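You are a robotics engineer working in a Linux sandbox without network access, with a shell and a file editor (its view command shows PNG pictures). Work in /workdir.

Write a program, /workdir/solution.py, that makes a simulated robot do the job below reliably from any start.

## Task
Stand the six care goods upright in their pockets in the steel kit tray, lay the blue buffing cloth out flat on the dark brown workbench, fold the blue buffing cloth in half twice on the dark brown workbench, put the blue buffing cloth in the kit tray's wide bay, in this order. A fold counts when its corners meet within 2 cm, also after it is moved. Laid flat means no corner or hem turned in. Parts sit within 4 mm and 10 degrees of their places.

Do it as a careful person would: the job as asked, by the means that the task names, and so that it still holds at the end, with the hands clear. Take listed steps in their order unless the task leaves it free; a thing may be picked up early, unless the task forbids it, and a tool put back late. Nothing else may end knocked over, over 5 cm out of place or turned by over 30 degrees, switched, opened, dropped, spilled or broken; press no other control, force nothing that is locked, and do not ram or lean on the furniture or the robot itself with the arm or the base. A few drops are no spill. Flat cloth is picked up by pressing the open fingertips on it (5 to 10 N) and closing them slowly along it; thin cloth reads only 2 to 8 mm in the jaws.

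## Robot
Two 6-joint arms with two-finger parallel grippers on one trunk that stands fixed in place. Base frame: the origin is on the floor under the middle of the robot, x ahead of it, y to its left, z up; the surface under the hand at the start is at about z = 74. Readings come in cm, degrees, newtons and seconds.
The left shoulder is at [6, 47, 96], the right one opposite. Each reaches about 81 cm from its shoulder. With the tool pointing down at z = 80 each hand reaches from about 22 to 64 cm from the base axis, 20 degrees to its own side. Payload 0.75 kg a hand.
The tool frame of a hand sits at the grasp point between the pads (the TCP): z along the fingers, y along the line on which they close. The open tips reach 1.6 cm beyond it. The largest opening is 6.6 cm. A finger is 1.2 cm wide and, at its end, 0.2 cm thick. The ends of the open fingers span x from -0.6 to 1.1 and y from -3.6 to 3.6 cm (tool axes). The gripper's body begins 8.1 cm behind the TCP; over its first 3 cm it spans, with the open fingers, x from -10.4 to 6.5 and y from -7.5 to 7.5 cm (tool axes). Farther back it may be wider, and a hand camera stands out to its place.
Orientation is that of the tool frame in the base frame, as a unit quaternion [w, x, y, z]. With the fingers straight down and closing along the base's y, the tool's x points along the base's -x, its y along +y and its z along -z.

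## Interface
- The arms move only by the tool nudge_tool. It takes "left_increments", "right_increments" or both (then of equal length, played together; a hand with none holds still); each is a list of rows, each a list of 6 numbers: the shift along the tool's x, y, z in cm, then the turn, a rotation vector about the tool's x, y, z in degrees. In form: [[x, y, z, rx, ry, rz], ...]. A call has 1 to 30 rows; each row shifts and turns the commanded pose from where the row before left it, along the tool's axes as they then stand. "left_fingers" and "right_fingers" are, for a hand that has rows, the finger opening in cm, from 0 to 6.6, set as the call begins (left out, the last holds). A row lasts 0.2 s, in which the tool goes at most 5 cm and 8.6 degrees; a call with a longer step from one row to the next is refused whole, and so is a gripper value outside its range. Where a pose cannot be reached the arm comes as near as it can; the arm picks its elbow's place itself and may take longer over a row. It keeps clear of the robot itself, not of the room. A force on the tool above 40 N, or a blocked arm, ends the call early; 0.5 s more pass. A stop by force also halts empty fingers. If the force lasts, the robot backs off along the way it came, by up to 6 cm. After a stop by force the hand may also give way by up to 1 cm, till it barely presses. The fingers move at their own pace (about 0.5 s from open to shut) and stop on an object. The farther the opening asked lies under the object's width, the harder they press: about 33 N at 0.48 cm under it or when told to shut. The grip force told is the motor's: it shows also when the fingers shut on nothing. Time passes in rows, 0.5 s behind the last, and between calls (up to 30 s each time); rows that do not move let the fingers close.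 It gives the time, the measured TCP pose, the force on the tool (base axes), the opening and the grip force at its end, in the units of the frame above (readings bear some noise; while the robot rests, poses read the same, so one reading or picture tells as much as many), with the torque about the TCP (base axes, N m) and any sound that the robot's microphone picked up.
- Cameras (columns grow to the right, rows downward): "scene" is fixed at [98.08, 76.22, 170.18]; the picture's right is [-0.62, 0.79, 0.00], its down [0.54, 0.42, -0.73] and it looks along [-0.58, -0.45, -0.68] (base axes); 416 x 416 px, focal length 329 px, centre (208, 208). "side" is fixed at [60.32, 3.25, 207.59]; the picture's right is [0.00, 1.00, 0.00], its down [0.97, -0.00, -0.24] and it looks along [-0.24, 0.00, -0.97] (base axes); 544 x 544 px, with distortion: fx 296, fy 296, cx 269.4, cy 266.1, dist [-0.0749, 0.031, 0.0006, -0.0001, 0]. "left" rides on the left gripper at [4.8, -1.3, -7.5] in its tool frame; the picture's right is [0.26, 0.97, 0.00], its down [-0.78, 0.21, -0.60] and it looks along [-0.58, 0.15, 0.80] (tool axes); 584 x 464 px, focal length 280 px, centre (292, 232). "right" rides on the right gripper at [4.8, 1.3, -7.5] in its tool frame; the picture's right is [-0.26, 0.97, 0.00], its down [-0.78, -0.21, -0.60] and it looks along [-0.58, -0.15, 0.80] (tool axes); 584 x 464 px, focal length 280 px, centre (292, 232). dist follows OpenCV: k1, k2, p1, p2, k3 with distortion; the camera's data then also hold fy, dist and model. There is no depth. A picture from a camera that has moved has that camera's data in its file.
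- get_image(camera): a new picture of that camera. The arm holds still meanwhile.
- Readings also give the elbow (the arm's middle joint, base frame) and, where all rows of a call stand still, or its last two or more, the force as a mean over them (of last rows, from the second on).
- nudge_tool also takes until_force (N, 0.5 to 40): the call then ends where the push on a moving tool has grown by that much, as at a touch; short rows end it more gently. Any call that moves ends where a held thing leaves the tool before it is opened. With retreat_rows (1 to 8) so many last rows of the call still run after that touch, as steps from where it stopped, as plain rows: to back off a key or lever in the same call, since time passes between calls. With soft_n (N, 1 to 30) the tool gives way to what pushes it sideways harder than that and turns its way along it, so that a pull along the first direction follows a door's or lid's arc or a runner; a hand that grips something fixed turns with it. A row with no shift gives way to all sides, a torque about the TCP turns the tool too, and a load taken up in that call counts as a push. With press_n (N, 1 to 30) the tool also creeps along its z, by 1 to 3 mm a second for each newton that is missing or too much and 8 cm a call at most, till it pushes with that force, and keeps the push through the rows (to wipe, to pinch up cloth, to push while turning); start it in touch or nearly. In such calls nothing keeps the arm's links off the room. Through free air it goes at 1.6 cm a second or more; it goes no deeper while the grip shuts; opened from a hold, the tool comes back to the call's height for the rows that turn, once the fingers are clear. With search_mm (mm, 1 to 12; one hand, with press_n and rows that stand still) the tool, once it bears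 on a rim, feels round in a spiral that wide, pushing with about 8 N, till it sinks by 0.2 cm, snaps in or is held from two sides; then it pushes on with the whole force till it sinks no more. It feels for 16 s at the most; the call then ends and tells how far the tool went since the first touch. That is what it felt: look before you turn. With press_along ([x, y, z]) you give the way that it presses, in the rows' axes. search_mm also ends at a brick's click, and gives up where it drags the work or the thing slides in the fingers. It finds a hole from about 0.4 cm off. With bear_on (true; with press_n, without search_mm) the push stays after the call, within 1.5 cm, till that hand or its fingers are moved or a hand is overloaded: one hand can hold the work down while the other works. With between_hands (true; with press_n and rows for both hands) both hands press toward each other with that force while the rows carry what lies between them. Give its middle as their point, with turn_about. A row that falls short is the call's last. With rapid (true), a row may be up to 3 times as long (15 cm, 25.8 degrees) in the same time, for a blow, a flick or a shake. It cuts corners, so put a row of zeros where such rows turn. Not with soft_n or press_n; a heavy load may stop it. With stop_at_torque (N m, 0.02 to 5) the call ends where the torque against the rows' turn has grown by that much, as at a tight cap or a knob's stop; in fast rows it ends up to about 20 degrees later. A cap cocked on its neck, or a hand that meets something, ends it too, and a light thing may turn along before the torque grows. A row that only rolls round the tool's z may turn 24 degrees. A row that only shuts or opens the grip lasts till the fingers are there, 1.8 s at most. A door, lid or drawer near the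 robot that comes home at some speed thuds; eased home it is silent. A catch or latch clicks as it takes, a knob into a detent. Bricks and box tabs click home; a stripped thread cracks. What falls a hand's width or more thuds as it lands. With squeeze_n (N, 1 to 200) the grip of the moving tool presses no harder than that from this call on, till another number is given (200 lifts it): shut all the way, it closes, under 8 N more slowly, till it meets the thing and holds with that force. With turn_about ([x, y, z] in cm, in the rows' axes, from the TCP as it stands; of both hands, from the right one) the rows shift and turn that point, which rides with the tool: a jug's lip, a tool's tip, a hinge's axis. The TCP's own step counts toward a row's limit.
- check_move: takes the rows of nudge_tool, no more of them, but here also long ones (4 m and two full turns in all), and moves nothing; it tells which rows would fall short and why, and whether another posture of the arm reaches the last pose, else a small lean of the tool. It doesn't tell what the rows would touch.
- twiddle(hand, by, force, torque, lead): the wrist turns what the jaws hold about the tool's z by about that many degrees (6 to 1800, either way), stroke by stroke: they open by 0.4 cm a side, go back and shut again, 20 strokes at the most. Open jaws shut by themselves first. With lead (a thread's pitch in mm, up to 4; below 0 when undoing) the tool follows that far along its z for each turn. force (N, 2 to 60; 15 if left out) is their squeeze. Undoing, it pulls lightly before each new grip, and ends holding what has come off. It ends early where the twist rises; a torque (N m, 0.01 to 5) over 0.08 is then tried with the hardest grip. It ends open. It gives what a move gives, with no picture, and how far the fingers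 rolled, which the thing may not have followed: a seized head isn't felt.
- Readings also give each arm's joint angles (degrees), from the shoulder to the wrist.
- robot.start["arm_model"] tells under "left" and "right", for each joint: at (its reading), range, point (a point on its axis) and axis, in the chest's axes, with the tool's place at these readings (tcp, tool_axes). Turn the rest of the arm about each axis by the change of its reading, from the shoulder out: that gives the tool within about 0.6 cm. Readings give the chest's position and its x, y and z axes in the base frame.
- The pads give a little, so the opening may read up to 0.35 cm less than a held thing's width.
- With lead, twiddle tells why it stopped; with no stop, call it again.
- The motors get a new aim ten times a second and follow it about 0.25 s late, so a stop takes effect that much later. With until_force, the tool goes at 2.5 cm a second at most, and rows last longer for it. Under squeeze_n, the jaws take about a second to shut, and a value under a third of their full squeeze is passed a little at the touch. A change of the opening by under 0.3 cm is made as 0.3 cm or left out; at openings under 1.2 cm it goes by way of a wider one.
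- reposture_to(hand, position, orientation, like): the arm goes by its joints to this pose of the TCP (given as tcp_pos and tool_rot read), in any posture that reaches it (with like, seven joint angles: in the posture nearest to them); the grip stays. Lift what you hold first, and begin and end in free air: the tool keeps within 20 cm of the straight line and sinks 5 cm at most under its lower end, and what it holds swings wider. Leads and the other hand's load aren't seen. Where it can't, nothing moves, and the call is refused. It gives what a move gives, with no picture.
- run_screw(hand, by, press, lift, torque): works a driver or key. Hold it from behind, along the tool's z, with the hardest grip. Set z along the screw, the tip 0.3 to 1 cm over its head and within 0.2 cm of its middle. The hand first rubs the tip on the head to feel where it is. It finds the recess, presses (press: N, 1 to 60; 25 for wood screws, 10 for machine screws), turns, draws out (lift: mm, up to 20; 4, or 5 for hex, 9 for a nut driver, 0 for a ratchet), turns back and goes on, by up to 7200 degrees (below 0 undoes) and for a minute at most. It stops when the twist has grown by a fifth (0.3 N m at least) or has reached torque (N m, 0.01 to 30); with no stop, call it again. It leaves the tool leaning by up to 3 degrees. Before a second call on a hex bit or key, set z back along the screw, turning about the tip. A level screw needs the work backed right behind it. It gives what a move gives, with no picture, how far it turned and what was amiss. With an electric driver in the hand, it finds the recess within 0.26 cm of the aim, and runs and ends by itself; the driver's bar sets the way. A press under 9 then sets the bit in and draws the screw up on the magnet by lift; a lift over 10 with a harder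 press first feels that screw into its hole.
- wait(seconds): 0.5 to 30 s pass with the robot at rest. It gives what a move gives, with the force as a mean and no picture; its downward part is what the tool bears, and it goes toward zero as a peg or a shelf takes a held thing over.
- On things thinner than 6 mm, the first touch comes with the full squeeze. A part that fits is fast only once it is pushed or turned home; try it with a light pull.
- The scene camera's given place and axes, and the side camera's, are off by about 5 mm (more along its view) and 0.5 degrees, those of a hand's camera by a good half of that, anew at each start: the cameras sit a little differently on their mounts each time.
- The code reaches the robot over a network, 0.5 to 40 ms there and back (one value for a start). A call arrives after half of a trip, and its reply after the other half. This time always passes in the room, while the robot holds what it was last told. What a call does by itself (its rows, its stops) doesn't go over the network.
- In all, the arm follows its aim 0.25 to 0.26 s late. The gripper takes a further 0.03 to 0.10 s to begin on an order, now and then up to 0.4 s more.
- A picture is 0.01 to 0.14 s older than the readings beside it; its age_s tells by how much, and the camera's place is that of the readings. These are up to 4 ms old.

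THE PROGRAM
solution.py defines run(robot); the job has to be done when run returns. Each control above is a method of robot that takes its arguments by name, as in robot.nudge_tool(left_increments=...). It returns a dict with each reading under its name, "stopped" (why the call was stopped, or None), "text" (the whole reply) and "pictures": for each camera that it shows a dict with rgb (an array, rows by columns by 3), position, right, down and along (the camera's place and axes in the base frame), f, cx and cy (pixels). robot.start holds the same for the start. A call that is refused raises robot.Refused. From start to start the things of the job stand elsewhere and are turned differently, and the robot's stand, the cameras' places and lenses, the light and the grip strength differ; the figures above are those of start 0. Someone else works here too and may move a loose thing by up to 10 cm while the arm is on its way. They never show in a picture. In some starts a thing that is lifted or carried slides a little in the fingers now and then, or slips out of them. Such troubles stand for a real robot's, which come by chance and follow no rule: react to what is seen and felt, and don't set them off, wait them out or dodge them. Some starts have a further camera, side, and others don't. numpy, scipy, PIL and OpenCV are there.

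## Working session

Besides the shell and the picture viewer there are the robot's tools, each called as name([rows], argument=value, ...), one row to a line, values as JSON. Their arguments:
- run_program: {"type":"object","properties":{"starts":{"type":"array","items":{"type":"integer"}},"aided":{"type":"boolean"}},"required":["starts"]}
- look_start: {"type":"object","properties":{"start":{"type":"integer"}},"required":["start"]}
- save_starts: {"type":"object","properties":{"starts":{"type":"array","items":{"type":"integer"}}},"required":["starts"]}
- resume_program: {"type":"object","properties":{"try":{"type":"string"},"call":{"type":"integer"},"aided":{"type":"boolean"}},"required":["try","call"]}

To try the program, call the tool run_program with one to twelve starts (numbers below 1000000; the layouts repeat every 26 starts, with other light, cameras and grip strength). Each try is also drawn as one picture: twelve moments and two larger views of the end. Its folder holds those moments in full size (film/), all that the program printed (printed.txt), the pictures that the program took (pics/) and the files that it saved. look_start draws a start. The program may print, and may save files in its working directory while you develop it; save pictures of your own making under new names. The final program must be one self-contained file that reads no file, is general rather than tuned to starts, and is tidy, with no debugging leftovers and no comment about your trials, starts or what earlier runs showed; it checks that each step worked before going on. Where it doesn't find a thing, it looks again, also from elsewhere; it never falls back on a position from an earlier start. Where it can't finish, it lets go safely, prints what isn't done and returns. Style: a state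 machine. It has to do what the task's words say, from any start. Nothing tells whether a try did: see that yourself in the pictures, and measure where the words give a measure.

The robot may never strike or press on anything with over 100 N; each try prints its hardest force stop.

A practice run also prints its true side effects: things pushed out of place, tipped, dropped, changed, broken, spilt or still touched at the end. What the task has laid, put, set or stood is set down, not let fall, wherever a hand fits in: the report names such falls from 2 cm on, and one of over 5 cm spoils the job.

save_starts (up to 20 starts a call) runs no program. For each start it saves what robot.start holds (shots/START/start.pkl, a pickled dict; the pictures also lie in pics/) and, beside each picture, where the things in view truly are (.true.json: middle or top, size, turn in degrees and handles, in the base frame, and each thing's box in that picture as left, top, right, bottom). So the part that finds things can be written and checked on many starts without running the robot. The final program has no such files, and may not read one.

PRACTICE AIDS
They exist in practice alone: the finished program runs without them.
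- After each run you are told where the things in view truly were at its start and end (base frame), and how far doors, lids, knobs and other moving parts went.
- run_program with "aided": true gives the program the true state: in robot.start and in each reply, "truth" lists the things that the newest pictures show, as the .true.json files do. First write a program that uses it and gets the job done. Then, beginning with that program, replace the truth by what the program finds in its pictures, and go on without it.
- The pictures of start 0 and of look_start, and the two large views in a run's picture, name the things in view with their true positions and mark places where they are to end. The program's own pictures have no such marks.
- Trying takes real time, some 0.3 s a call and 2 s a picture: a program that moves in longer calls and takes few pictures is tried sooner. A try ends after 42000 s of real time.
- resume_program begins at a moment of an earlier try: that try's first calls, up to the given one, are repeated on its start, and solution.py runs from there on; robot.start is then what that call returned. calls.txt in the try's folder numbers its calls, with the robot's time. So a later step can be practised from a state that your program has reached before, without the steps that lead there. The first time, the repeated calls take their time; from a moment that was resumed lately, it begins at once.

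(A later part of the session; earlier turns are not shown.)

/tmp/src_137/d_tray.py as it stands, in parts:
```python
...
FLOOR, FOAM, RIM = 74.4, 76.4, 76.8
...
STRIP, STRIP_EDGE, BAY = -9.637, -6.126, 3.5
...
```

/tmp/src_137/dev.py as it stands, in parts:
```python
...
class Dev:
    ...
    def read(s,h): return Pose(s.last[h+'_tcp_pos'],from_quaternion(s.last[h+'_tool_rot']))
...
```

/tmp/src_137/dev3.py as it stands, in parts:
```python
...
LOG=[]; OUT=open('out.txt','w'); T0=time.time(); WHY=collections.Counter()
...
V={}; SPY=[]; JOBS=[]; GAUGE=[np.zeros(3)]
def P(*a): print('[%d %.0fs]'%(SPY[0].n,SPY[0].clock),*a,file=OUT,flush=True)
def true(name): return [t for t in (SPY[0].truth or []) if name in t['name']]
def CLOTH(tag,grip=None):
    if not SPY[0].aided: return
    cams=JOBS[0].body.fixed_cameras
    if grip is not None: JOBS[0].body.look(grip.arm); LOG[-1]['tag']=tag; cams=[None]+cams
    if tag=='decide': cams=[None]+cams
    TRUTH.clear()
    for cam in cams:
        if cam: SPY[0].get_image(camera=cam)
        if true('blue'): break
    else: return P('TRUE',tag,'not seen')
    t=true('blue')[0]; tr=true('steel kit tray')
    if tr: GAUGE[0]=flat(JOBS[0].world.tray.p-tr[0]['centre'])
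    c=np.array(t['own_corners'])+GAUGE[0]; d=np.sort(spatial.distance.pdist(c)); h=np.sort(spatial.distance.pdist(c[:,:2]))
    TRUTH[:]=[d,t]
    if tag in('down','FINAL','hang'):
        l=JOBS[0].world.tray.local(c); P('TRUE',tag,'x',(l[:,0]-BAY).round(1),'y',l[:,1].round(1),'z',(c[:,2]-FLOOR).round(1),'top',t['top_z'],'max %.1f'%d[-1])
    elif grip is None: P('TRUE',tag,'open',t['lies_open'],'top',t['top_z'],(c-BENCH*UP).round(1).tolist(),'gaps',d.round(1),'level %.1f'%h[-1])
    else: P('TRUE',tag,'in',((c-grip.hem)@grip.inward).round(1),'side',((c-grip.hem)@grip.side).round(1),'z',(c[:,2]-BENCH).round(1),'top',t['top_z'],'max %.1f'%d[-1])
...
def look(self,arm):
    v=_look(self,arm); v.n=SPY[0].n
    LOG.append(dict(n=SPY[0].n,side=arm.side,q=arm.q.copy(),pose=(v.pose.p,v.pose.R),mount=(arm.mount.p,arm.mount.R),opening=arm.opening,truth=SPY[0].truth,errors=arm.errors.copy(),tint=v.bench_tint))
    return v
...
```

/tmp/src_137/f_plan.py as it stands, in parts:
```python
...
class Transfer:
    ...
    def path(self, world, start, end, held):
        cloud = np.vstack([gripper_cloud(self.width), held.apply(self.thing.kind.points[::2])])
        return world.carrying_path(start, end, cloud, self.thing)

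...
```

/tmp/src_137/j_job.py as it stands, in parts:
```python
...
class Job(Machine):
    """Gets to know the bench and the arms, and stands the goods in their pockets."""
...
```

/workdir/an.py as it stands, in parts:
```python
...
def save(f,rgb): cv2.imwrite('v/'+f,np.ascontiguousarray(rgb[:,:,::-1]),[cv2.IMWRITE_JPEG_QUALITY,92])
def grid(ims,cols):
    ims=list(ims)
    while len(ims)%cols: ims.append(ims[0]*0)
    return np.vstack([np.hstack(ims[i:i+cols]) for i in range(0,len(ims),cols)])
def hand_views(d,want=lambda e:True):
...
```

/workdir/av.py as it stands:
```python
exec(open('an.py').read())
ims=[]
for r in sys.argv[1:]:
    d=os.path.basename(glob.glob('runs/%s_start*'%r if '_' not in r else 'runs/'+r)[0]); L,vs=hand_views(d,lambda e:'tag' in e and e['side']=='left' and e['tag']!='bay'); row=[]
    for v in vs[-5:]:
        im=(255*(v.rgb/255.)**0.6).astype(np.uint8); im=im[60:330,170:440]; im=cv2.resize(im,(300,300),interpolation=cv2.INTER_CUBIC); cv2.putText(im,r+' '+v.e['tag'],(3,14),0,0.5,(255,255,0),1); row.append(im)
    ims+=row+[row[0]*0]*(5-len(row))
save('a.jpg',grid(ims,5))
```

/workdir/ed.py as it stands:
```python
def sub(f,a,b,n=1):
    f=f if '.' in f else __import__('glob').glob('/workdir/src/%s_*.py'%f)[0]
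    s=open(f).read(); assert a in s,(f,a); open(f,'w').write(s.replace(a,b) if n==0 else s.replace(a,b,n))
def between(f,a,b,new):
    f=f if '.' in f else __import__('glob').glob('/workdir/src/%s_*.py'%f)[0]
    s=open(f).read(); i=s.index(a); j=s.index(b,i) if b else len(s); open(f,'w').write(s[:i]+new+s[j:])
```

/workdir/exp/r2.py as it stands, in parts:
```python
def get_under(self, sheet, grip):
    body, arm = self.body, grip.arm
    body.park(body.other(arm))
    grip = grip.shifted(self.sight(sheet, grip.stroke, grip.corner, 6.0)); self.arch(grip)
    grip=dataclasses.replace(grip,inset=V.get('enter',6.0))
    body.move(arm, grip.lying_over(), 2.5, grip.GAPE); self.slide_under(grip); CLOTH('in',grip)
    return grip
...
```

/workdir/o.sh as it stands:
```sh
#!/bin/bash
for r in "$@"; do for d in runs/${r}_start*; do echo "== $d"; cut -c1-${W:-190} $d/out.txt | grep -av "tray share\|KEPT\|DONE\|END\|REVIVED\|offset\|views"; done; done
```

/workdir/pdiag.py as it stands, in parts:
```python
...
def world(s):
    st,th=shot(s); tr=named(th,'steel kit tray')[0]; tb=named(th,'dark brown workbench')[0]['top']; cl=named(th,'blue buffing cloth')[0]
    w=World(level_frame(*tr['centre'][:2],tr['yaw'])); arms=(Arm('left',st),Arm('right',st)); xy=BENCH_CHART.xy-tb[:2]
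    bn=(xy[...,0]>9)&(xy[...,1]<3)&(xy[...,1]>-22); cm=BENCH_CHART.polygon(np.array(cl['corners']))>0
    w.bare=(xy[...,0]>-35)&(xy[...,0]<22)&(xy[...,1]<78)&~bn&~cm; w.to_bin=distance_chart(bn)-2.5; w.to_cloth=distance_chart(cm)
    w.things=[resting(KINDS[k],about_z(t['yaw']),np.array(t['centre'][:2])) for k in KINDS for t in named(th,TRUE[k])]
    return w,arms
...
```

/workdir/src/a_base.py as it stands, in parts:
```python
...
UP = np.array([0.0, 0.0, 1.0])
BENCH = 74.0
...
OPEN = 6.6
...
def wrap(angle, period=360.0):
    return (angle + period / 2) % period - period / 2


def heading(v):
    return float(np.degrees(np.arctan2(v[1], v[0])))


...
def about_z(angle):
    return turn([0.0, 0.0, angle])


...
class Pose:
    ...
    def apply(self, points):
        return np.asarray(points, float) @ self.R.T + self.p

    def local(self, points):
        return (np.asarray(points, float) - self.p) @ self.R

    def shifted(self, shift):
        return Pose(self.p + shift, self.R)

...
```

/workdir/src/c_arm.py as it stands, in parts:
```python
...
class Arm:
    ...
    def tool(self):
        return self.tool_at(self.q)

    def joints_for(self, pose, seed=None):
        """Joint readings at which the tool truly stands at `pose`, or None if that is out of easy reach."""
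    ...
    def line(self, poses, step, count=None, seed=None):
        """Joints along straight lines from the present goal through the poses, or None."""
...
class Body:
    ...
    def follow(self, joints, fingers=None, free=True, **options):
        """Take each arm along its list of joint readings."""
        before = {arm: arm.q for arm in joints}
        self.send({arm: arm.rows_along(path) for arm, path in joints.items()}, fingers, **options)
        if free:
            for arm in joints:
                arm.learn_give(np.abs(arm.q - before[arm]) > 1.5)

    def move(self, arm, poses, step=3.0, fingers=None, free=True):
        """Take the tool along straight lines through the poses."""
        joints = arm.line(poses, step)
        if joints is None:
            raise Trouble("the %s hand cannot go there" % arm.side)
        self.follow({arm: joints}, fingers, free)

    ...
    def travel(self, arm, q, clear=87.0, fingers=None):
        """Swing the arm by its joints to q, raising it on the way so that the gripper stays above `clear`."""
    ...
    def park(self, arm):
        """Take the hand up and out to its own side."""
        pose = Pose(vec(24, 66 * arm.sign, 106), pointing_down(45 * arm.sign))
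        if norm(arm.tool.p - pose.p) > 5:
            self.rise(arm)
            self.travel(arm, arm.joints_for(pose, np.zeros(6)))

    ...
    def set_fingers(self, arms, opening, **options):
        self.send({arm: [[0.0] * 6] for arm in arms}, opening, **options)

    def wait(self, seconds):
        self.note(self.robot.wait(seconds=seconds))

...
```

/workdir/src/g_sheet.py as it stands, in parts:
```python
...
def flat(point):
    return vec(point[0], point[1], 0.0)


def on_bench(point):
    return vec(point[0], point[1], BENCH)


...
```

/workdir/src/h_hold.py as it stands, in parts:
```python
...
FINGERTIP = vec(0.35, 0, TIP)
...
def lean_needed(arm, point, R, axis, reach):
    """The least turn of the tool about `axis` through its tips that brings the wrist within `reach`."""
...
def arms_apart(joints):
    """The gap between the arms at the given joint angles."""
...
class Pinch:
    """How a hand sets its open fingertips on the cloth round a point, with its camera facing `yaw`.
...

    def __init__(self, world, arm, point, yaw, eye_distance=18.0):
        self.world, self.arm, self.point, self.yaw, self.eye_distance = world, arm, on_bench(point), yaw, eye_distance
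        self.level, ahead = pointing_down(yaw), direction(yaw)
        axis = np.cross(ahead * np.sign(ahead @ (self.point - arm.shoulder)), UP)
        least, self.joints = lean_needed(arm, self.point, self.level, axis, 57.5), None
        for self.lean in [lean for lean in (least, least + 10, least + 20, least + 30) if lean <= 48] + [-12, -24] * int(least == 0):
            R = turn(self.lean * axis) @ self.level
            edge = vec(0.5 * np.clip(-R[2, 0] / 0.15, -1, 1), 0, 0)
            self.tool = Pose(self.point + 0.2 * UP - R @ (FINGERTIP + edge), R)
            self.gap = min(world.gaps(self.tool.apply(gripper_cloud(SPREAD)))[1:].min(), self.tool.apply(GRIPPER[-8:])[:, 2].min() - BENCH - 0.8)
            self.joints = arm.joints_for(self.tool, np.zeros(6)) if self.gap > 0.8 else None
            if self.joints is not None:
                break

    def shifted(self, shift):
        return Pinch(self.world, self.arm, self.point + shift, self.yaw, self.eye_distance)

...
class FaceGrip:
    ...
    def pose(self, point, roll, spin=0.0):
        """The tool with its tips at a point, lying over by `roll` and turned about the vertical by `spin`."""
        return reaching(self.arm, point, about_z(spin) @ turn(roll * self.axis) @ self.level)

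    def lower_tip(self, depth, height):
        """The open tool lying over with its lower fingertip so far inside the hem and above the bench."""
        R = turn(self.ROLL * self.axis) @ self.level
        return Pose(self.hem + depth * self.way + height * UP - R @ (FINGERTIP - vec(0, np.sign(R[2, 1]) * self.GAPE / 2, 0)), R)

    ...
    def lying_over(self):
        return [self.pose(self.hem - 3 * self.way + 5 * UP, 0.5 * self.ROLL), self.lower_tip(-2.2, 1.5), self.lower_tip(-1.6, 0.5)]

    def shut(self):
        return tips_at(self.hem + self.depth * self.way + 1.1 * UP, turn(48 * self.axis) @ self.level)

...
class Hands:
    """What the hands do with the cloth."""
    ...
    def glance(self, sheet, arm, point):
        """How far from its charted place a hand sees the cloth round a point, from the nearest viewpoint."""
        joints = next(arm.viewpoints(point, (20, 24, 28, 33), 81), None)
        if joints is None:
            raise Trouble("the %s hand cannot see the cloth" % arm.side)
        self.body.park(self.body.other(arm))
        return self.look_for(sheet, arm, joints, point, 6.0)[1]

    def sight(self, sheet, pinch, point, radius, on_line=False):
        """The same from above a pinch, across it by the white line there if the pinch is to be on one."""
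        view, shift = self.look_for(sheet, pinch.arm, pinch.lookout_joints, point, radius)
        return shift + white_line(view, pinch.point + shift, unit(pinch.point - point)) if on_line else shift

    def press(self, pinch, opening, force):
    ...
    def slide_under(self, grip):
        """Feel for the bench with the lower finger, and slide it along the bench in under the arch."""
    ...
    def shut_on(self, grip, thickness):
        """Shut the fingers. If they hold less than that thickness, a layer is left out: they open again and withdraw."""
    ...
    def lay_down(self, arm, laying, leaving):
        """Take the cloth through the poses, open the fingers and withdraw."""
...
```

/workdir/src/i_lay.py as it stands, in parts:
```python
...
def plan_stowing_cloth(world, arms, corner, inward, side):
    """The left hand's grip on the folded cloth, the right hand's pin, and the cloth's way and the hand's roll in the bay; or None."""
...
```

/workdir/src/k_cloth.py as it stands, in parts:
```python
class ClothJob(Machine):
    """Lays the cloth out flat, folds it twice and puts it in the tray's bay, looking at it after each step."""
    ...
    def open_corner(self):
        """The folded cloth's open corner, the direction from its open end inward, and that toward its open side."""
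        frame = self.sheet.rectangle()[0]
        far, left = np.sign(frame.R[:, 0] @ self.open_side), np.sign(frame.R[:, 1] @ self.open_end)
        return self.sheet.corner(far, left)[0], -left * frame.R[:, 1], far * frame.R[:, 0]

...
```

```bash
cd /workdir && python3 - <<'E'
from ed import *
sub('h','def __init__(self, world, arm, point, yaw, eye_distance=18.0):\n        self.world, self.arm, self.point, self.yaw, self.eye_distance = world, arm, on_bench(point), yaw, eye_distance',
 'def __init__(self, world, arm, point, yaw, eye_distance=18.0, slope=0.0):\n        self.world, self.arm, self.point, self.yaw = world, arm, on_bench(point), yaw\n        self.eye_distance, self.slope = eye_distance, slope')
sub('h','least, self.joints = lean_needed(arm, self.point, self.level, axis, 57.5), None','least, self.joints = max(lean_needed(arm, self.point, self.level, axis, 57.5), slope), None')
sub('h','return Pinch(self.world, self.arm, self.point + shift, self.yaw, self.eye_distance)','return Pinch(self.world, self.arm, self.point + shift, self.yaw, self.eye_distance, self.slope)')
E
cat > exp/r4.py <<'E'
def lay6(grip,way,roll):
    tray=grip.world.tray; spin=wrap(heading(way*tray.R[:,1])-heading(grip.inward)); chi=np.cross(grip.side,grip.inward)[2]
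    inward,side=(about_z(spin)@o for o in (grip.inward,grip.side)); sk=V.get('sk',15)*chi; back=about_z(sk)@inward
    end=tray.apply((BAY,0,FLOOR))-V.get('end',9.0)*inward+(V.get('wide',7.4)-grip.inset)*side+grip.depth*inward
    at=lambda b,h,r,s=0:grip.pose(end+b*back+h*UP+s*side,r,spin+V.get('tw',0)*chi)
    high=grip.hem+30*UP+8*grip.way; r0=V.get('r0',25)
    carrying=[grip.pose(grip.hem+6*UP+4*grip.way,45),grip.pose(grip.hem+15*UP+7*grip.way,35)]
    carrying+=[grip.pose(high+f*flat(end+21*back-high),r0,f*spin) for f in np.linspace(0,1,7)]
    laying=[at(*s,r0) for s in V.get('path',((21,21),(19,18.7),(15,15.5),(11,12),(6.5,8.3)))]
    return carrying,laying,[at(*s) for s in V.get('tail',((3.0,5,25),(0.6,2.8,30),(0,1.4,30)))],[at(-1.5,3,roll),at(-2.6,5.5,0.8*roll),at(-2.6,12,0.3*roll)]
def lab(self):
    body, hands, arm, right = self.body, self.hands, self.left, self.right
    grip, pin, *placing = plan_stowing_cloth(self.world, self.arms, *self.open_corner())
    grip=dataclasses.replace(grip,inset=V.get('inset',4.8)); CLOTH('before',grip)
    own=hands.glance(self.sheet,arm,grip.corner); body.park(arm)
    stroke=Pinch(self.world,right,grip.hem+V.get('deep',1.7)*grip.inward,heading(grip.inward),20.0,V.get('slope',32))
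    stroke=stroke.shifted(hands.sight(self.sheet,stroke,grip.corner,6.0)); grip=grip.shifted(own); F=V.get('F',5.5); span=V.get('span',3.5)
    hands.press(stroke,OPEN,F)
    body.follow({right:[right.goal]*2},span,free=False,squeeze_n=200); P('  held',right.opening,right.force)
    body.travel(arm, arm.joints_for(grip.lying_over()[0].shifted(5 * UP-2*grip.way), np.zeros(6)), 86)
    body.move(arm, grip.lying_over(), 2.5, grip.GAPE)
    hands.slide_under(grip); P('  apart',arms_apart({a:a.goal for a in self.arms}),right.opening); CLOTH('in',grip)
    up=-stroke.tool.R[:,2]
    body.move(right,[stroke.tool.shifted(1.5*up),stroke.tool.shifted(4*up+2*grip.inward)],1.5,span+0.6,free=False)
    body.move(right,[stroke.tool.shifted(10*up+4*grip.inward)],2.5,free=False); CLOTH('in free',grip)
    hands.shut_on(grip, 0.2); body.park(right)
    carrying, laying, tail, leaving = lay6(grip, *placing)
    body.move(arm, carrying, 2.5, free=False); body.wait(1.0); CLOTH('hang'); body.look(arm); LOG[-1]['tag']='hang'
    body.move(arm, laying, 2.0, free=False); CLOTH('down')
    body.move(arm, tail[:-1], 2.0, free=False); CLOTH('down')
    hands.lay_down(arm, tail[-1:], leaving); CLOTH('FINAL')
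    body.move(arm,[leaving[-1].shifted(6*UP)]); body.look(arm); LOG[-1]['tag']='laid'
lab.__name__='stow'; ClothJob.stow=lab
Job.finish=lambda s:None
ClothJob.recover=lambda s,st,t:P('TROUBLE',t)
E
echo "depth4=2.3" > variants.txt; ./mk.sh src/[a-k]_*.py src/dev3.py exp/r4.py; cat mk.sh
```

```text
#!/bin/bash
cat "$@" > solution.py; python3 -c "import ast;ast.parse(open('solution.py').read())"
```

resume_program(try="156_start9", call=316, aided=true)

```text
start 9: the program ran to its end; ended at 657 s after 42 calls; force stops 0; side effects: ck cloth on the floor; picture: runs/166_start9/film.png
truly, at the start (base frame, cm): steel kit tray middle [37.7, 30.6, 75.4], turned -90.0 degrees; polish bottle middle [58.1, 51.8, 78.4], turned -51.0 degrees; wax jar middle [66.2, 19.2, 76.0], turned 170.0 degrees; buffing bar middle [59.6, 37.8, 77.1], turned -96.0 degrees; buffing bar middle [75.8, 47.4, 77.1], turned 123.0 degrees; scouring block middle [58.9, 43.6, 76.3], turned 135.0 degrees; hand brush middle [54.4, 17.9, 76.5], turned -58.0 degrees; blue buffing cloth middle [44.3, -0.5, 76.3], its own corners [[46.8, -5.8, 74.1], [55.5, -4.8, 74.1], [48.4, -5.9, 78.7], [31.8, 4.2, 74.1]], 21% lying open; dark brown workbench top [60.0, -20.5, 74.0], turned -90.0 degrees; kit tray's wide bay top [37.7, 27.1, 74.4], turned -90.0 degrees; sleeve nut middle [88.9, 34.0, 93.5], turned -90.0 degrees; washer middle [89.9, 34.0, 93.0], turned -90.0 degrees
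truly, at the end (base frame, cm): steel kit tray middle [37.7, 30.6, 75.4], turned -90.0 degrees; polish bottle middle [58.1, 51.8, 78.4], turned -51.0 degrees; wax jar middle [66.2, 19.2, 76.0], turned 170.0 degrees; buffing bar middle [59.6, 37.8, 77.1], turned -96.0 degrees; buffing bar middle [75.8, 47.4, 77.1], turned 123.0 degrees; scouring block middle [58.9, 43.6, 76.3], turned 135.0 degrees; hand brush middle [54.4, 17.9, 76.5], turned -58.0 degrees; dark brown workbench top [60.0, -20.5, 74.0], turned -90.0 degrees; kit tray's wide bay top [37.7, 27.1, 74.4], turned -90.0 degrees; sleeve nut middle [88.9, 34.0, 93.5], turned -90.0 degrees; sleeve nut middle [89.0, 12.6, 93.5], turned -90.0 degrees; washer middle [89.9, 34.0, 93.0], turned -90.0 degrees; washer middle [89.9, 12.6, 93.0], turned -90.0 degrees; sleeve nut middle [88.9, 34.0, 82.7], turned -90.0 degrees; sleeve nut middle [89.0, 12.6, 82.7], turned -90.0 degrees
```

```bash
cd /workdir && ./o.sh 166; tail -5 runs/166_start9/printed.txt; python3 av.py 166
```

```text
== runs/166_start9
[316 586s] VARIANT depth4=2.3
[317 586s] TRUE before in [0.5 1.1 0.1 1.4] side [3.9 4.2 4.6 3.7] z [0.1 0.2 0.3 0.6] top 75.8 max 1.6
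[327 614s]   pressed right lean 32 [-0.1 -0.1  0.3] F 9.3
[328 615s]   held 3.42 [-0.4 -1.4  8.1]
[332 624s] TRUE arch in [-0.1  0.5 -0.6  0.8] side [2.1 2.5 2.6 2.1] z [0.  0.1 0.2 0.3] top 76.7 max 1.6
[333 625s]   touch [-0.99  0.29] [-6.7 12.  15.9]
[334 627s]   slid [0.42 0.3 ] [-7.8 18.4 11.5]
[335 629s]   in [2.29 0.85]
[335 629s]   apart 0.45434471129557163 3.4
[336 629s] TRUE in in [1.3 1.6 1.1 1.5] side [2.7 3.1 2.4 2.1] z [0.  0.1 0.1 0.2] top 76.5 max 1.0
[339 631s] TRUE in free in [1.3 2.  1.4 1.6] side [3.2 3.3 2.  2.9] z [0.1 0.3 0.3 0.4] top 76.9 max 1.4
[341 633s] TRUE shut 0.26 in [0.6 1.6 1.  0.5] side [4.3 3.4 1.9 4.3] z [0.1 0.3 0.9 2.3] top 76.6 max 2.8
[347 647s] TRUE hang x [ 5.9  4.  -0.9  0.5] y [-14.2 -14.1 -11.4 -11.2] z [-7.5 -8.3 29.2 30.7] top 105.4 max 39.3
[350 650s] TRUE down x [6.7 5.  3.6 4.7] y [-14.7 -14.9   2.    2.4] z [-19.5 -20.1   7.8   9. ] top 84.0 max 33.9
[352 652s] TRUE down x [8.4 6.7 5.  6.1] y [-15.4 -15.4   7.9   8.4] z [-14.2 -14.8   2.    3.6] top 78.7 max 30.1
[356 656s] TRUE FINAL x [ 1.5  4.2 10.6 11.9] y [-15.3  -7.4  -5.2 -14. ] z [-74.3 -74.3 -72.9 -74.3] top 7.1 max 13.7
[358 657s]   why {'joints left': 1}
[358 657s] real 193.04368996620178
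```

View /workdir/runs/166_start9/film.png

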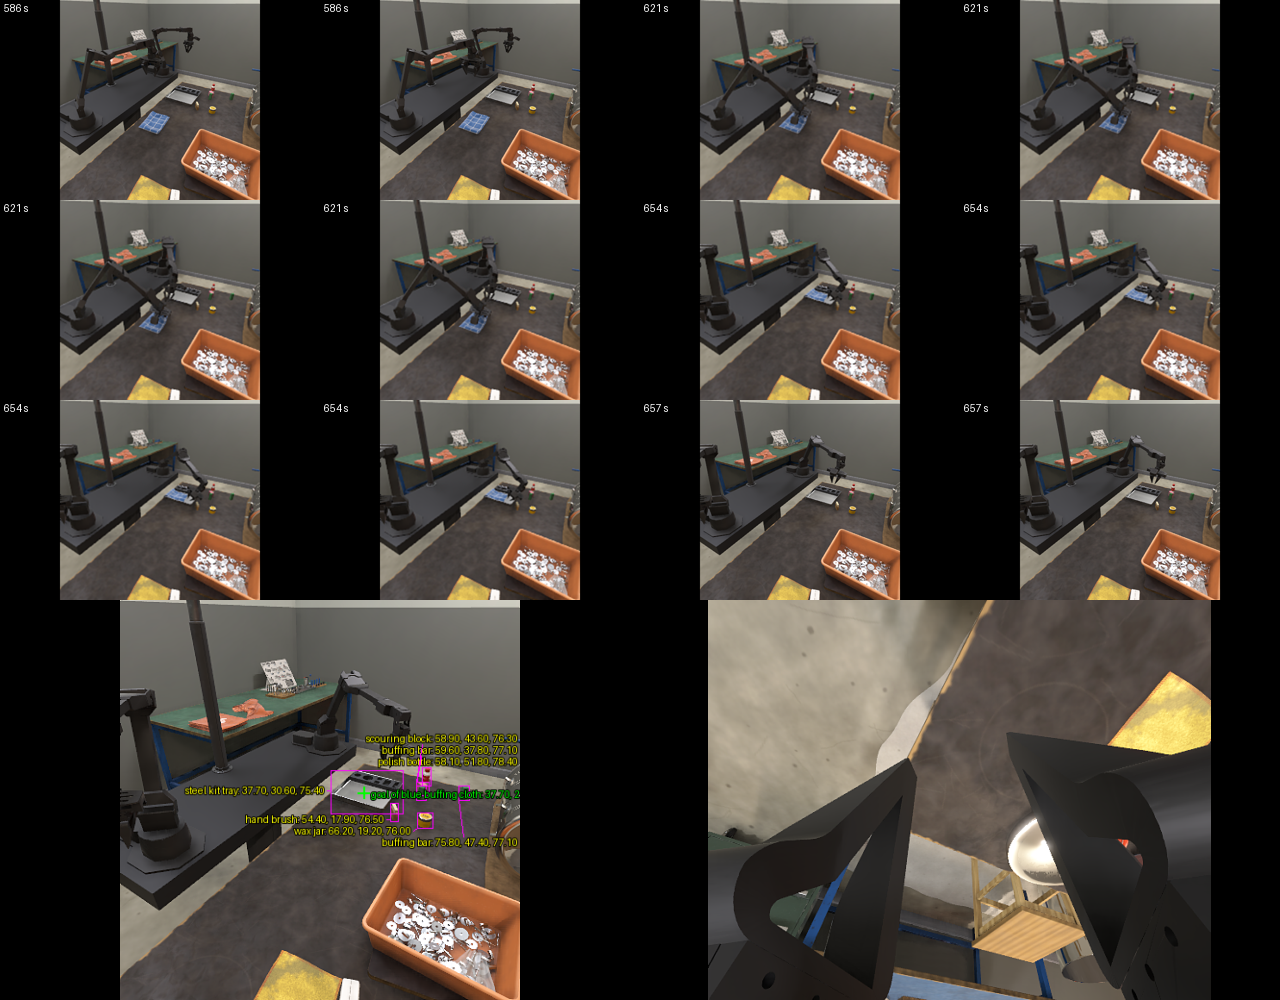

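```bash
cd /workdir && cat > bv.py <<'E'
exec(open('an.py').read())
ims=[]; want=os.environ.get('T','arch,in,in free,shut').split(',')
for r in sys.argv[1:]:
    d=os.path.basename(glob.glob('runs/%s_start*'%r if '_' not in r else 'runs/'+r)[0]); L,vs=hand_views(d,lambda e:'tag' in e and e['side']==os.environ.get('S','left') and (e['tag'] in want or e['tag'][:4] in want)); row=[]
    for v in vs[-len(want):]:
        im=(255*(v.rgb/255.)**0.6).astype(np.uint8); im=im[40:300,150:450]; im=cv2.resize(im,(390,338),interpolation=cv2.INTER_CUBIC); cv2.putText(im,r+' '+v.e['tag'],(3,14),0,0.5,(255,255,0),1); row.append(im)
    ims+=row+[row[0]*0]*(len(want)-len(row))
save('a.jpg',grid(ims,len(want)))
E
python3 bv.py 166
```

```text
(no output)
```

View /workdir/v/a.jpg

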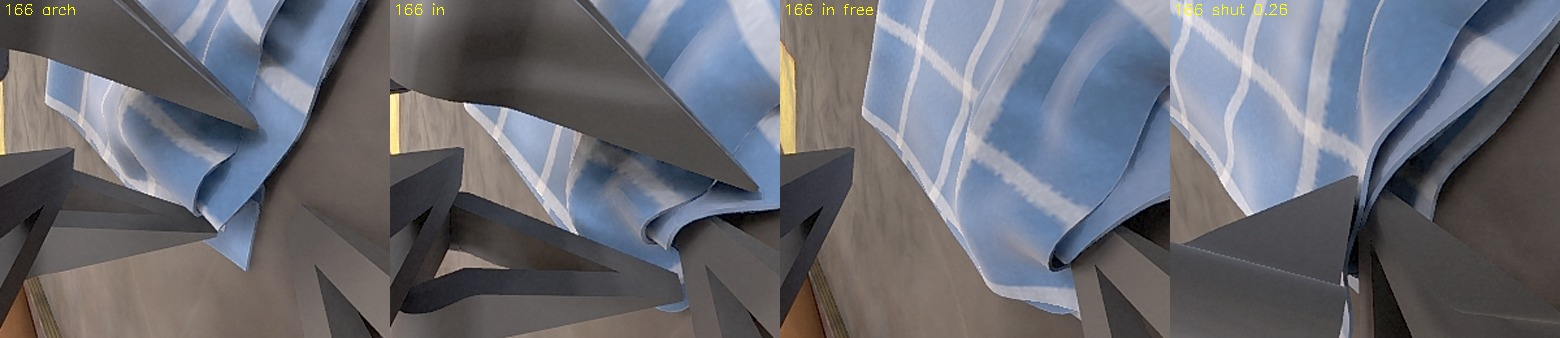

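```bash
cd /workdir
cat > exp/r5.py <<'E'
def lab(self):
    body, hands, arm, right = self.body, self.hands, self.left, self.right
    grip, pin, *placing = plan_stowing_cloth(self.world, self.arms, *self.open_corner())
    body.park(right); grip=grip.shifted(hands.sight(self.sheet,grip.stroke,grip.corner,6.0))
    def mouth(g,tag):
        body.move(arm,[g.lying_over()[0],g.lower_tip(-6.5,3.0)],3.0,OPEN); CLOTH(tag,g); LOG[-1]['tag']='m '+tag; body.move(arm,[g.lying_over()[0]],3.0)
    for i,(inset,span,force,deep,again) in enumerate(V['strokes']):
        g=dataclasses.replace(grip,inset=inset); s=g.stroke.shifted((deep-1.4)*g.way)
        if i and not again:
            hands.press(s,2.5,5); body.follow({arm:[arm.goal]*3},OPEN,free=False); body.move(arm,[s.tool.shifted(3.5*UP)],1.5,free=False); mouth(g,'ironed')
        hands.press(s,OPEN,force)
        with contextlib.suppress(Slip): body.follow({arm:[arm.goal]*2},span,free=False,squeeze_n=200)
        with contextlib.suppress(Slip): body.move(arm,[s.tool.shifted(1.3*UP)],1.0,span+0.5,free=False)
        body.move(arm,[s.tool.shifted(3.5*UP)],1.5,OPEN,free=False)
        mouth(g,'%.1f %.1f %.0f %.1f'%(inset,span,force,deep))
lab.__name__='stow'; ClothJob.stow=lab
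Job.finish=lambda s:None
ClothJob.recover=lambda s,st,t:P('TROUBLE',t)
E
cat > mv.py <<'E'
exec(open('an.py').read())
ims=[]
for r in sys.argv[1:]:
    d=os.path.basename(glob.glob('runs/%s_start*'%r if '_' not in r else 'runs/'+r)[0]); L,vs=hand_views(d,lambda e:e.get('tag','').startswith('m '))
    for v in vs:
        im=(255*(v.rgb/255.)**0.6).astype(np.uint8); im=im[10:250,200:440]; im=cv2.resize(np.ascontiguousarray(np.rot90(im,-1)),(480,480),interpolation=cv2.INTER_CUBIC)[60:420]; im=np.ascontiguousarray(im); cv2.putText(im,r+' '+v.e['tag'],(3,14),0,0.5,(255,255,0),1); ims.append(im)
save('a.jpg',grid(ims+[ims[0]*0]*(-len(ims)%3),3))
E
echo "depth4=2.3,strokes=((6,3.3,5.5,1.4,0),(6,3.3,5.5,1.4,1),(6,2.4,5.5,1.4,0),(5,2.4,5.5,1.4,0))" > variants.txt; ./mk.sh src/[a-k]_*.py src/dev3.py exp/r5.py
```

```text
(no output)
```

resume_program(try="156_start9", call=316, aided=true)

```text
start 9: the program ran to its end; ended at 701 s after 69 calls; force stops 0; side effects: none; picture: runs/167_start9/film.png
truly, at the start (base frame, cm): steel kit tray middle [37.7, 30.6, 75.4], turned -90.0 degrees; polish bottle middle [58.1, 51.8, 78.4], turned -51.0 degrees; wax jar middle [66.2, 19.2, 76.0], turned 170.0 degrees; buffing bar middle [59.6, 37.8, 77.1], turned -96.0 degrees; buffing bar middle [75.8, 47.4, 77.1], turned 123.0 degrees; scouring block middle [58.9, 43.6, 76.3], turned 135.0 degrees; hand brush middle [54.4, 17.9, 76.5], turned -58.0 degrees; blue buffing cloth middle [44.3, -0.5, 76.3], its own corners [[46.8, -5.8, 74.1], [55.5, -4.8, 74.1], [48.4, -5.9, 78.7], [31.8, 4.2, 74.1]], 21% lying open; dark brown workbench top [60.0, -20.5, 74.0], turned -90.0 degrees; kit tray's wide bay top [37.7, 27.1, 74.4], turned -90.0 degrees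; sleeve nut middle [88.9, 34.0, 93.5], turned -90.0 degrees; washer middle [89.9, 34.0, 93.0], turned -90.0 degrees
truly, at the end (base frame, cm): steel kit tray middle [37.7, 30.6, 75.4], turned -90.0 degrees; polish bottle middle [58.1, 51.8, 78.4], turned -51.0 degrees; wax jar middle [66.2, 19.2, 76.0], turned 170.0 degrees; buffing bar middle [59.6, 37.8, 77.1], turned -96.0 degrees; buffing bar middle [75.8, 47.4, 77.1], turned 123.0 degrees; scouring block middle [58.9, 43.6, 76.3], turned 135.0 degrees; hand brush middle [54.4, 17.9, 76.5], turned -58.0 degrees; blue buffing cloth middle [35.7, -13.5, 74.5], its own corners [[41.4, -3.8, 74.1], [41.6, -4.4, 74.2], [41.7, -3.3, 74.6], [40.7, -4.4, 74.7]], 26% lying open; dark brown workbench top [60.0, -20.5, 74.0], turned -90.0 degrees; kit tray's wide bay top [37.7, 27.1, 74.4], turned -90.0 degrees; washer middle [70.8, -24.7, 76.0], turned -90.0 degrees; sleeve nut middle [72.8, -22.5, 76.3], turned 36.0 degrees; sleeve nut middle [74.6, -21.7, 76.4], turned -83.0 degrees; washer middle [73.0, -26.3, 76.8], turned -90.0 degrees
```

```bash
cd /workdir && ./o.sh 167; python3 mv.py 167
```

```text
== runs/167_start9
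[316 586s] VARIANT depth4=2.3,strokes=((6,3.3,5.5,1.4,0),(6,3.3,5.5,1.4,1),(6,2.4,5.5,1.4,0),(5,2.4,5.5,1.4,0))
[325 605s]   pressed left lean 12.0 [-0.  -0.1  0.4] F 9.6
[330 612s] TRUE 6.0 3.3 6 1.4 in [0.5 1.  0.  1.1] side [5.  5.3 5.8 4.8] z [0.1 0.2 0.4 0.6] top 76.4 max 1.4
[334 620s]   pressed left lean 12.0 [ 0.2 -0.2  0.3] F 11.0
[339 628s] TRUE 6.0 3.3 6 1.4 in [ 0.3  0.9 -0.1  1. ] side [5.1 5.2 5.7 5. ] z [0.1 0.2 0.3 0.6] top 76.7 max 1.3
[346 638s]   pressed left lean 12.0 [ 0.  -0.2  0.4] F 8.3
[350 646s] TRUE ironed in [ 0.3  0.9 -0.1  0.8] side [5.5 5.8 6.2 5.8] z [0.1 0.2 0.7 0.8] top 75.6 max 1.2
[357 655s]   pressed left lean 12.0 [-0.1 -0.3  0.4] F 6.9
[362 664s] TRUE 6.0 2.4 6 1.4 in [-0.   0.6 -0.5  0.4] side [5.  5.2 5.2 4.3] z [0.1 0.2 0.8 0.7] top 77.0 max 1.3
[369 674s]   pressed left lean 13.0 [-0.1 -0.2  0.4] F 8.2
[373 682s] TRUE ironed in [ 0.   0.7 -0.4  0.4] side [4.7 4.9 5.  4.4] z [0.1 0.2 0.7 0.8] top 75.8 max 1.2
[379 691s]   pressed left lean 13.0 [ 0.  -0.2  0.4] F 7.8
[384 699s] TRUE 5.0 2.4 6 1.4 in [-0.   0.6 -0.5  0.5] side [4.9 5.  5.2 4.1] z [0.1 0.2 0.6 0.7] top 76.9 max 1.5
[385 701s]   why {'joints left': 1}
[385 701s] real 200.21756982803345
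```

View /workdir/v/a.jpg

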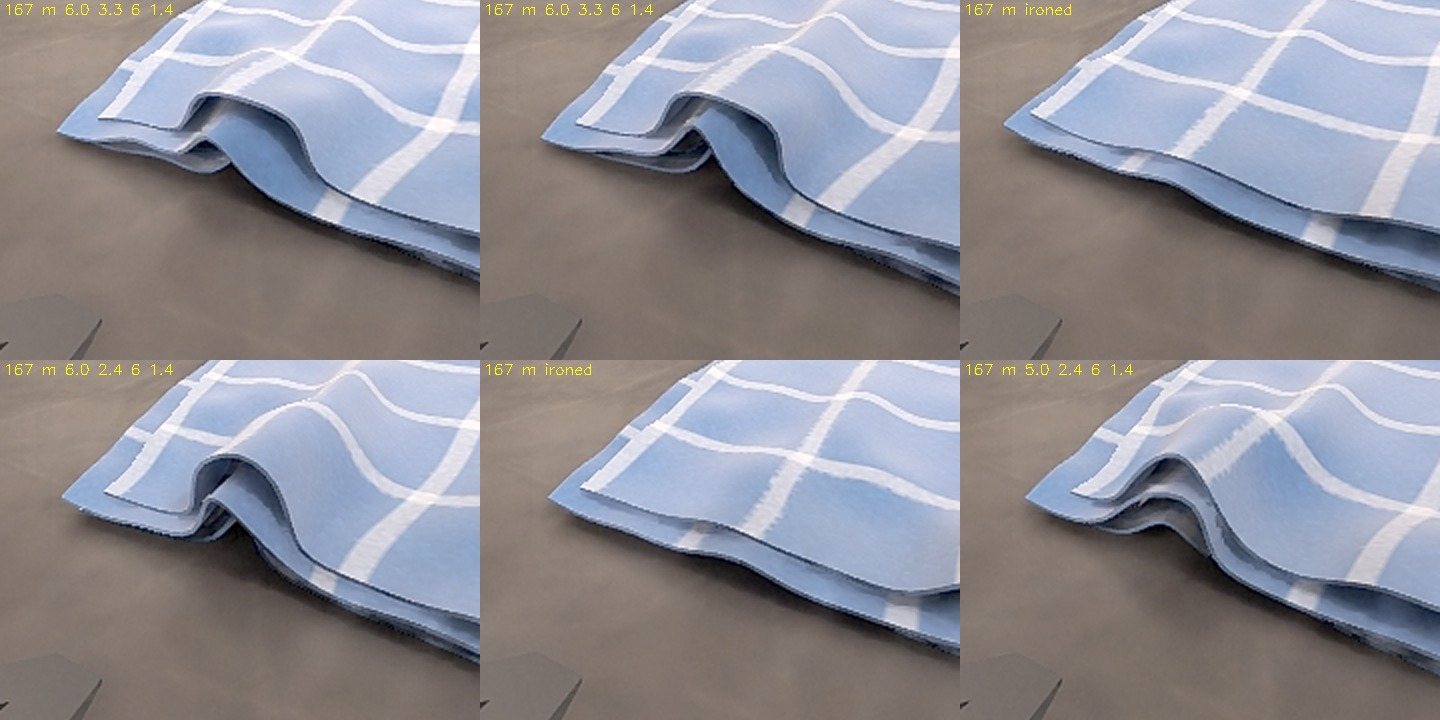

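```bash
cd /workdir
cat > exp/r6.py <<'E'
def WING(tag,grip):
    SPY[0].get_image(camera='scene'); arm=grip.arm
    if not true('blue'): return P('WING',tag,'not seen')
    t=true('blue')[0]; c=np.array(t['own_corners'])+GAUGE[0]; l=arm.tool.local(c)-FINGERTIP; sx=np.sign(grip.level[:,0]@grip.side); sy=np.sign(grip.shut().R[2,1])
    tl=JOBS[0].world.tray.local
    if tag=='FINAL': P('FINAL max %.1f'%spatial.distance.pdist(c).max(),'top',t['top_z'],(tl(c)-(BAY,0,FLOOR)).round(1).tolist(),'box',(tl(np.array(t['corners'])+GAUGE[0])-(BAY,0,0))[:,:2].round(1).tolist())
    else: P('WING %-6s'%tag,'%.2f'%arm.opening,'out',(sx*l[:,0]).round(1),'along',l[:,2].round(1),'up',(sy*l[:,1]).round(1),'z',(c[:,2]-BENCH).round(1),'max %.1f'%spatial.distance.pdist(c).max())
def lay6(grip,way,roll):
    tray=grip.world.tray; spin=wrap(heading(way*tray.R[:,1])-heading(grip.inward)); chi=np.cross(grip.side,grip.inward)[2]
    inward,side=(about_z(spin)@o for o in (grip.inward,grip.side)); sk=V.get('sk',5)*chi; back=about_z(sk)@inward
    end=tray.apply((BAY,0,FLOOR))-V.get('end',9.0)*inward+(V.get('wide',7.4)-grip.inset)*side+grip.depth*inward
    at=lambda b,h,r,s=0:grip.pose(end+b*back+h*UP+s*side,r,spin+V.get('tw',0)*chi)
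    high=grip.hem+30*UP+8*grip.way; r0=V.get('r0',35); comb=V.get('comb',2.5)
    carrying=[grip.pose(grip.hem+6*UP+4*grip.way,45),grip.pose(grip.hem+15*UP+7*grip.way,max(r0,35))]
    carrying+=[grip.pose(high+f*flat(end+21*back-high),r0,f*spin) for f in np.linspace(0,1,7)]
    laying=[at(b,h,r0,comb*(21-b)/14.5) for b,h in V.get('path',((21,21),(19,18.7),(15,15.5),(11,12),(6.5,8.3)))]
    return carrying,laying,[at(b,h,r,comb*s) for b,h,r,s in V.get('tail',((3.0,5,35,1),(1.2,3.2,35,0.65),(0.3,2.0,35,0.25),(0,1.3,35,0)))],[at(-1.5,3,roll),at(-2.6,5.5,0.8*roll),at(-2.6,12,0.3*roll)]
def arch(self,grip):
    body, arm = self.body, grip.stroker; span=V.get('span',2.6)
    self.press(grip.stroke, OPEN, 5.5)
    with contextlib.suppress(Slip): body.follow({arm: [arm.goal] * 2}, span, free=False, squeeze_n=200)
    with contextlib.suppress(Slip): body.move(arm, [grip.stroke.tool.shifted(1.3 * UP)], 1.0, span + 0.5, free=False)
    body.move(arm, [grip.stroke.tool.shifted(3.5 * UP)], 1.5, OPEN, free=False)
    if arm is grip.arm: body.move(arm,[grip.lying_over()[0],grip.lower_tip(-6.5,3.0)],3.0,OPEN); body.look(arm); LOG[-1].update(tag='m arch',grip=(grip.hem,grip.inward,grip.side))
Hands.arch=arch
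def lab(self):
    body, hands, arm = self.body, self.hands, self.left
    grip, pin, *placing = plan_stowing_cloth(self.world, self.arms, *self.open_corner())
    grip = hands.get_under(self.sheet, dataclasses.replace(grip,inset=V.get('inset',5.5))); CLOTH('in',grip)
    n=V.get('rows',5); body.follow({arm: arm.line([grip.shut()], 9.0, n)}, 0.0, free=False, squeeze_n=V.get('sq',15)); o=arm.opening
    body.set_fingers([arm],0.0,squeeze_n=200); hands.taken_at[arm]=grip.shut(); CLOTH('shut %.2f %.2f'%(o,arm.opening),grip)
    carrying, laying, tail, leaving = lay6(grip, *placing)
    body.move(arm, carrying[:1], 2.5, free=False); WING('lift',grip); body.look(arm); LOG[-1]['tag']='lift'
    if arm.opening<0.32: return None
    body.move(arm, carrying[1:], 2.5, free=False); body.wait(1.0); WING('hang',grip); body.look(arm); LOG[-1]['tag']='hang'
    body.move(arm, laying+tail[:1], 2.0, free=False); WING('down',grip)
    body.move(arm, tail[1:], 1.5, free=False); WING('low',grip)
    hands.lay_down(arm, tail[-1:], leaving)
    body.move(arm,[leaving[-1].shifted(6*UP)]); body.look(arm); LOG[-1]['tag']='laid'; WING('FINAL',grip)
lab.__name__='stow'; ClothJob.stow=lab
Job.finish=lambda s:None
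ClothJob.recover=lambda s,st,t:P('TROUBLE',t)
E
printf "depth4=2.1\ndepth4=2.1,inset=6,span=3.3\n" > variants.txt; ./mk.sh src/[a-k]_*.py src/dev3.py exp/r6.py
```

```text
(no output)
```

resume_program(try="156_start9", call=316, aided=true)

```text
start 9: the program ran to its end; ended at 642 s after 37 calls; force stops 0; side effects: none; picture: runs/168_start9/film.png
truly, at the start (base frame, cm): steel kit tray middle [37.7, 30.6, 75.4], turned -90.0 degrees; polish bottle middle [58.1, 51.8, 78.4], turned -51.0 degrees; wax jar middle [66.2, 19.2, 76.0], turned 170.0 degrees; buffing bar middle [59.6, 37.8, 77.1], turned -96.0 degrees; buffing bar middle [75.8, 47.4, 77.1], turned 123.0 degrees; scouring block middle [58.9, 43.6, 76.3], turned 135.0 degrees; hand brush middle [54.4, 17.9, 76.5], turned -58.0 degrees; blue buffing cloth middle [44.3, -0.5, 76.3], its own corners [[46.8, -5.8, 74.1], [55.5, -4.8, 74.1], [48.4, -5.9, 78.7], [31.8, 4.2, 74.1]], 21% lying open; dark brown workbench top [60.0, -20.5, 74.0], turned -90.0 degrees; kit tray's wide bay top [37.7, 27.1, 74.4], turned -90.0 degrees; sleeve nut middle [88.9, 34.0, 93.5], turned -90.0 degrees; washer middle [89.9, 34.0, 93.0], turned -90.0 degrees
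truly, at the end (base frame, cm): steel kit tray middle [37.7, 30.6, 75.4], turned -90.0 degrees; polish bottle middle [58.1, 51.8, 78.4], turned -51.0 degrees; wax jar middle [66.2, 19.2, 76.0], turned 170.0 degrees; buffing bar middle [59.6, 37.8, 77.1], turned -96.0 degrees; buffing bar middle [75.8, 47.4, 77.1], turned 123.0 degrees; scouring block middle [58.9, 43.6, 76.3], turned 135.0 degrees; hand brush middle [54.4, 17.9, 76.5], turned -58.0 degrees; blue buffing cloth middle [38.0, 25.7, 74.8], its own corners [[47.4, 21.0, 74.5], [47.6, 20.0, 74.5], [48.6, 19.8, 74.9], [47.6, 19.9, 75.1]], 26% lying open; dark brown workbench top [60.0, -20.5, 74.0], turned -90.0 degrees; kit tray's wide bay top [37.7, 27.1, 74.4], turned -90.0 degrees; sleeve nut middle [88.9, 34.0, 93.5], turned -90.0 degrees; sleeve nut middle [89.0, 12.6, 93.5], turned -90.0 degrees; washer middle [89.9, 34.0, 93.0], turned -90.0 degrees; sleeve nut middle [88.9, 34.0, 82.7], turned -90.0 degrees; washer middle [89.9, 12.6, 93.0], turned -90.0 degrees; sleeve nut middle [89.0, 12.6, 82.7], turned -90.0 degrees
```

resume_program(try="156_start9", call=316, aided=true)

```text
start 9: the program ran to its end; ended at 643 s after 39 calls; force stops 0; side effects: none; picture: runs/169_start9/film.png
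truly, at the start (base frame, cm): steel kit tray middle [37.7, 30.6, 75.4], turned -90.0 degrees; polish bottle middle [58.1, 51.8, 78.4], turned -51.0 degrees; wax jar middle [66.2, 19.2, 76.0], turned 170.0 degrees; buffing bar middle [59.6, 37.8, 77.1], turned -96.0 degrees; buffing bar middle [75.8, 47.4, 77.1], turned 123.0 degrees; scouring block middle [58.9, 43.6, 76.3], turned 135.0 degrees; hand brush middle [54.4, 17.9, 76.5], turned -58.0 degrees; blue buffing cloth middle [44.3, -0.5, 76.3], its own corners [[46.8, -5.8, 74.1], [55.5, -4.8, 74.1], [48.4, -5.9, 78.7], [31.8, 4.2, 74.1]], 21% lying open; dark brown workbench top [60.0, -20.5, 74.0], turned -90.0 degrees; kit tray's wide bay top [37.7, 27.1, 74.4], turned -90.0 degrees; sleeve nut middle [88.9, 34.0, 93.5], turned -90.0 degrees; washer middle [89.9, 34.0, 93.0], turned -90.0 degrees
truly, at the end (base frame, cm): steel kit tray middle [37.7, 30.6, 75.4], turned -90.0 degrees; polish bottle middle [58.1, 51.8, 78.4], turned -51.0 degrees; wax jar middle [66.2, 19.2, 76.0], turned 170.0 degrees; buffing bar middle [59.6, 37.8, 77.1], turned -96.0 degrees; buffing bar middle [75.8, 47.4, 77.1], turned 123.0 degrees; scouring block middle [58.9, 43.6, 76.3], turned 135.0 degrees; hand brush middle [54.4, 17.9, 76.5], turned -58.0 degrees; blue buffing cloth middle [38.3, 26.0, 75.0], its own corners [[47.7, 21.4, 74.5], [47.8, 20.7, 74.5], [48.7, 20.8, 74.5], [47.4, 20.4, 75.2]], 26% lying open; dark brown workbench top [60.0, -20.5, 74.0], turned -90.0 degrees; kit tray's wide bay top [37.7, 27.1, 74.4], turned -90.0 degrees; sleeve nut middle [88.9, 34.0, 93.5], turned -90.0 degrees; sleeve nut middle [89.0, 12.6, 93.5], turned -90.0 degrees; washer middle [89.9, 34.0, 93.0], turned -90.0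 degrees; sleeve nut middle [88.9, 34.0, 82.7], turned -90.0 degrees; washer middle [89.9, 12.6, 93.0], turned -90.0 degrees; sleeve nut middle [89.0, 12.6, 82.7], turned -90.0 degrees
```

```bash
cd /workdir && W=220 ./o.sh 168 169; T="m arch,in,shut,lift,hang" python3 bv.py 168 169
```

```text
== runs/168_start9
[316 586s] VARIANT depth4=2.1
[321 601s]   pressed left lean 12.0 [0.2 0.  0.3] F 9.0
[329 613s] TRUE arch in [ 0.2  0.8 -0.2  1.1] side [3.9 4.4 4.8 4.3] z [0.1 0.2 0.2 0.6] top 76.7 max 1.4
[330 614s]   touch [-1.01  0.3 ] [-4.8 11.9 14.2]
[331 616s]   slid [0.75 0.35] [-1.1  5.1  3.9]
[332 618s]   in [2.27 0.91]
[333 618s] TRUE in in [ 0.9  0.9 -0.1  1.2] side [3.  4.1 4.9 4.5] z [0.1 0.4 0.9 1.2] top 77.3 max 2.3
[336 622s] TRUE shut 0.40 0.40 in [ 1.   0.9 -0.   1. ] side [2.5 3.7 5.5 5.2] z [0.7 0.1 2.6 2.3] top 77.5 max 3.7
[338 623s] WING lift   0.40 out [2.2 2.9 4.9 4.8] along [-0.6 -0.6 -2.3 -1.4] up [-2.  -2.7 -2.  -1.3] z [4.8 4.3 6.  5.9] max 3.2
[342 630s] WING hang   0.40 out [2.5 4.4 5.  4.8] along [-1.1 -1.1 -2.8 -1.9] up [-2.  -2.4 -1.8 -1.5] z [29.7 29.5 31.2 30.7] max 3.0
[345 635s] WING down   0.40 out [2.8 4.1 5.2 5.1] along [-0.8 -0.8 -2.8 -1.9] up [-1.7 -2.6 -1.2 -0.8] z [5.2 4.7 7.1 6.6] max 3.1
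[347 637s] WING low    0.44 out [2.8 4.5 4.9 4.6] along [-1.2 -1.3 -2.9 -2.1] up [-1.4 -2.3 -1.8 -1.5] z [2.1 1.7 3.3 2.8] max 2.8
[353 642s] FINAL max 1.7 top 76.5 [[6.0, 9.8, 0.1], [7.0, 10.0, 0.1], [7.2, 11.0, 0.5], [7.1, 10.0, 0.7]] box [[7.2, 11.0], [-6.7, 9.4], [-5.4, -10.0], [9.4, -8.6]]
[353 642s]   why {'joints left': 1}
[353 642s] real 154.26561069488525
== runs/169_start9
[316 586s] VARIANT depth4=2.1,inset=6,span=3.3
[323 603s]   pressed left lean 12.0 [-0.1 -0.3  0.3] F 12.2
[331 615s] TRUE arch in [ 0.2  0.7 -0.3  0.8] side [4.6 5.  5.3 4.3] z [0.1 0.2 0.6 0.6] top 76.2 max 1.5
[332 616s]   touch [-0.96  0.3 ] [-6.  11.  14.8]
[333 618s]   slid [0.71 0.34] [-1.7  8.   5.5]
[334 619s]   in [2.26 0.99]
[335 619s] TRUE in in [0.7 1.1 0.3 1.1] side [4.1 4.8 4.8 4.6] z [0.2 0.6 0.2 1.6] top 77.9 max 1.6
[338 622s] TRUE shut 1.56 0.48 in [ 0.3  0.4 -0.3  0.6] side [3.2 4.3 3.9 5. ] z [0.1 0.1 0.1 1.3] top 77.1 max 2.2
[340 624s] WING lift   0.48 out [2.1 3.  2.4 4.4] along [ 0.4 -0.5 -1.  -0.7] up [-3.3 -3.1 -3.2 -2.1] z [3.1 3.9 4.1 4.7] max 2.7
[344 632s] WING hang   0.48 out [2.3 3.1 2.3 4.4] along [ 0.7 -0.9 -1.5 -0.8] up [-3.3 -3.3 -3.4 -2.2] z [27.4 28.7 29.1 29.3] max 2.9
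[347 636s] WING down   0.48 out [2.8 3.6 2.8 4.8] along [ 0.7 -0.5 -1.1 -1.2] up [-3.3 -3.1 -3.3 -1.9] z [2.9 4.  4.4 5.2] max 3.0
[349 638s] WING low    0.48 out [3.9 4.3 3.6 5.2] along [ 0.  -1.1 -1.5 -1.3] up [-2.3 -2.4 -3.   0.4] z [0.5 1.4 1.4 3.1] max 3.7
[355 643s] FINAL max 1.5 top 77.1 [[5.6, 10.0, 0.1], [6.3, 10.2, 0.1], [6.2, 11.1, 0.1], [6.6, 9.8, 0.8]] box [[6.2, 11.1], [-6.9, 9.4], [-5.6, -9.7], [8.7, -8.7]]
[355 643s]   why {'joints left': 1}
[355 643s] real 136.53841757774353
```

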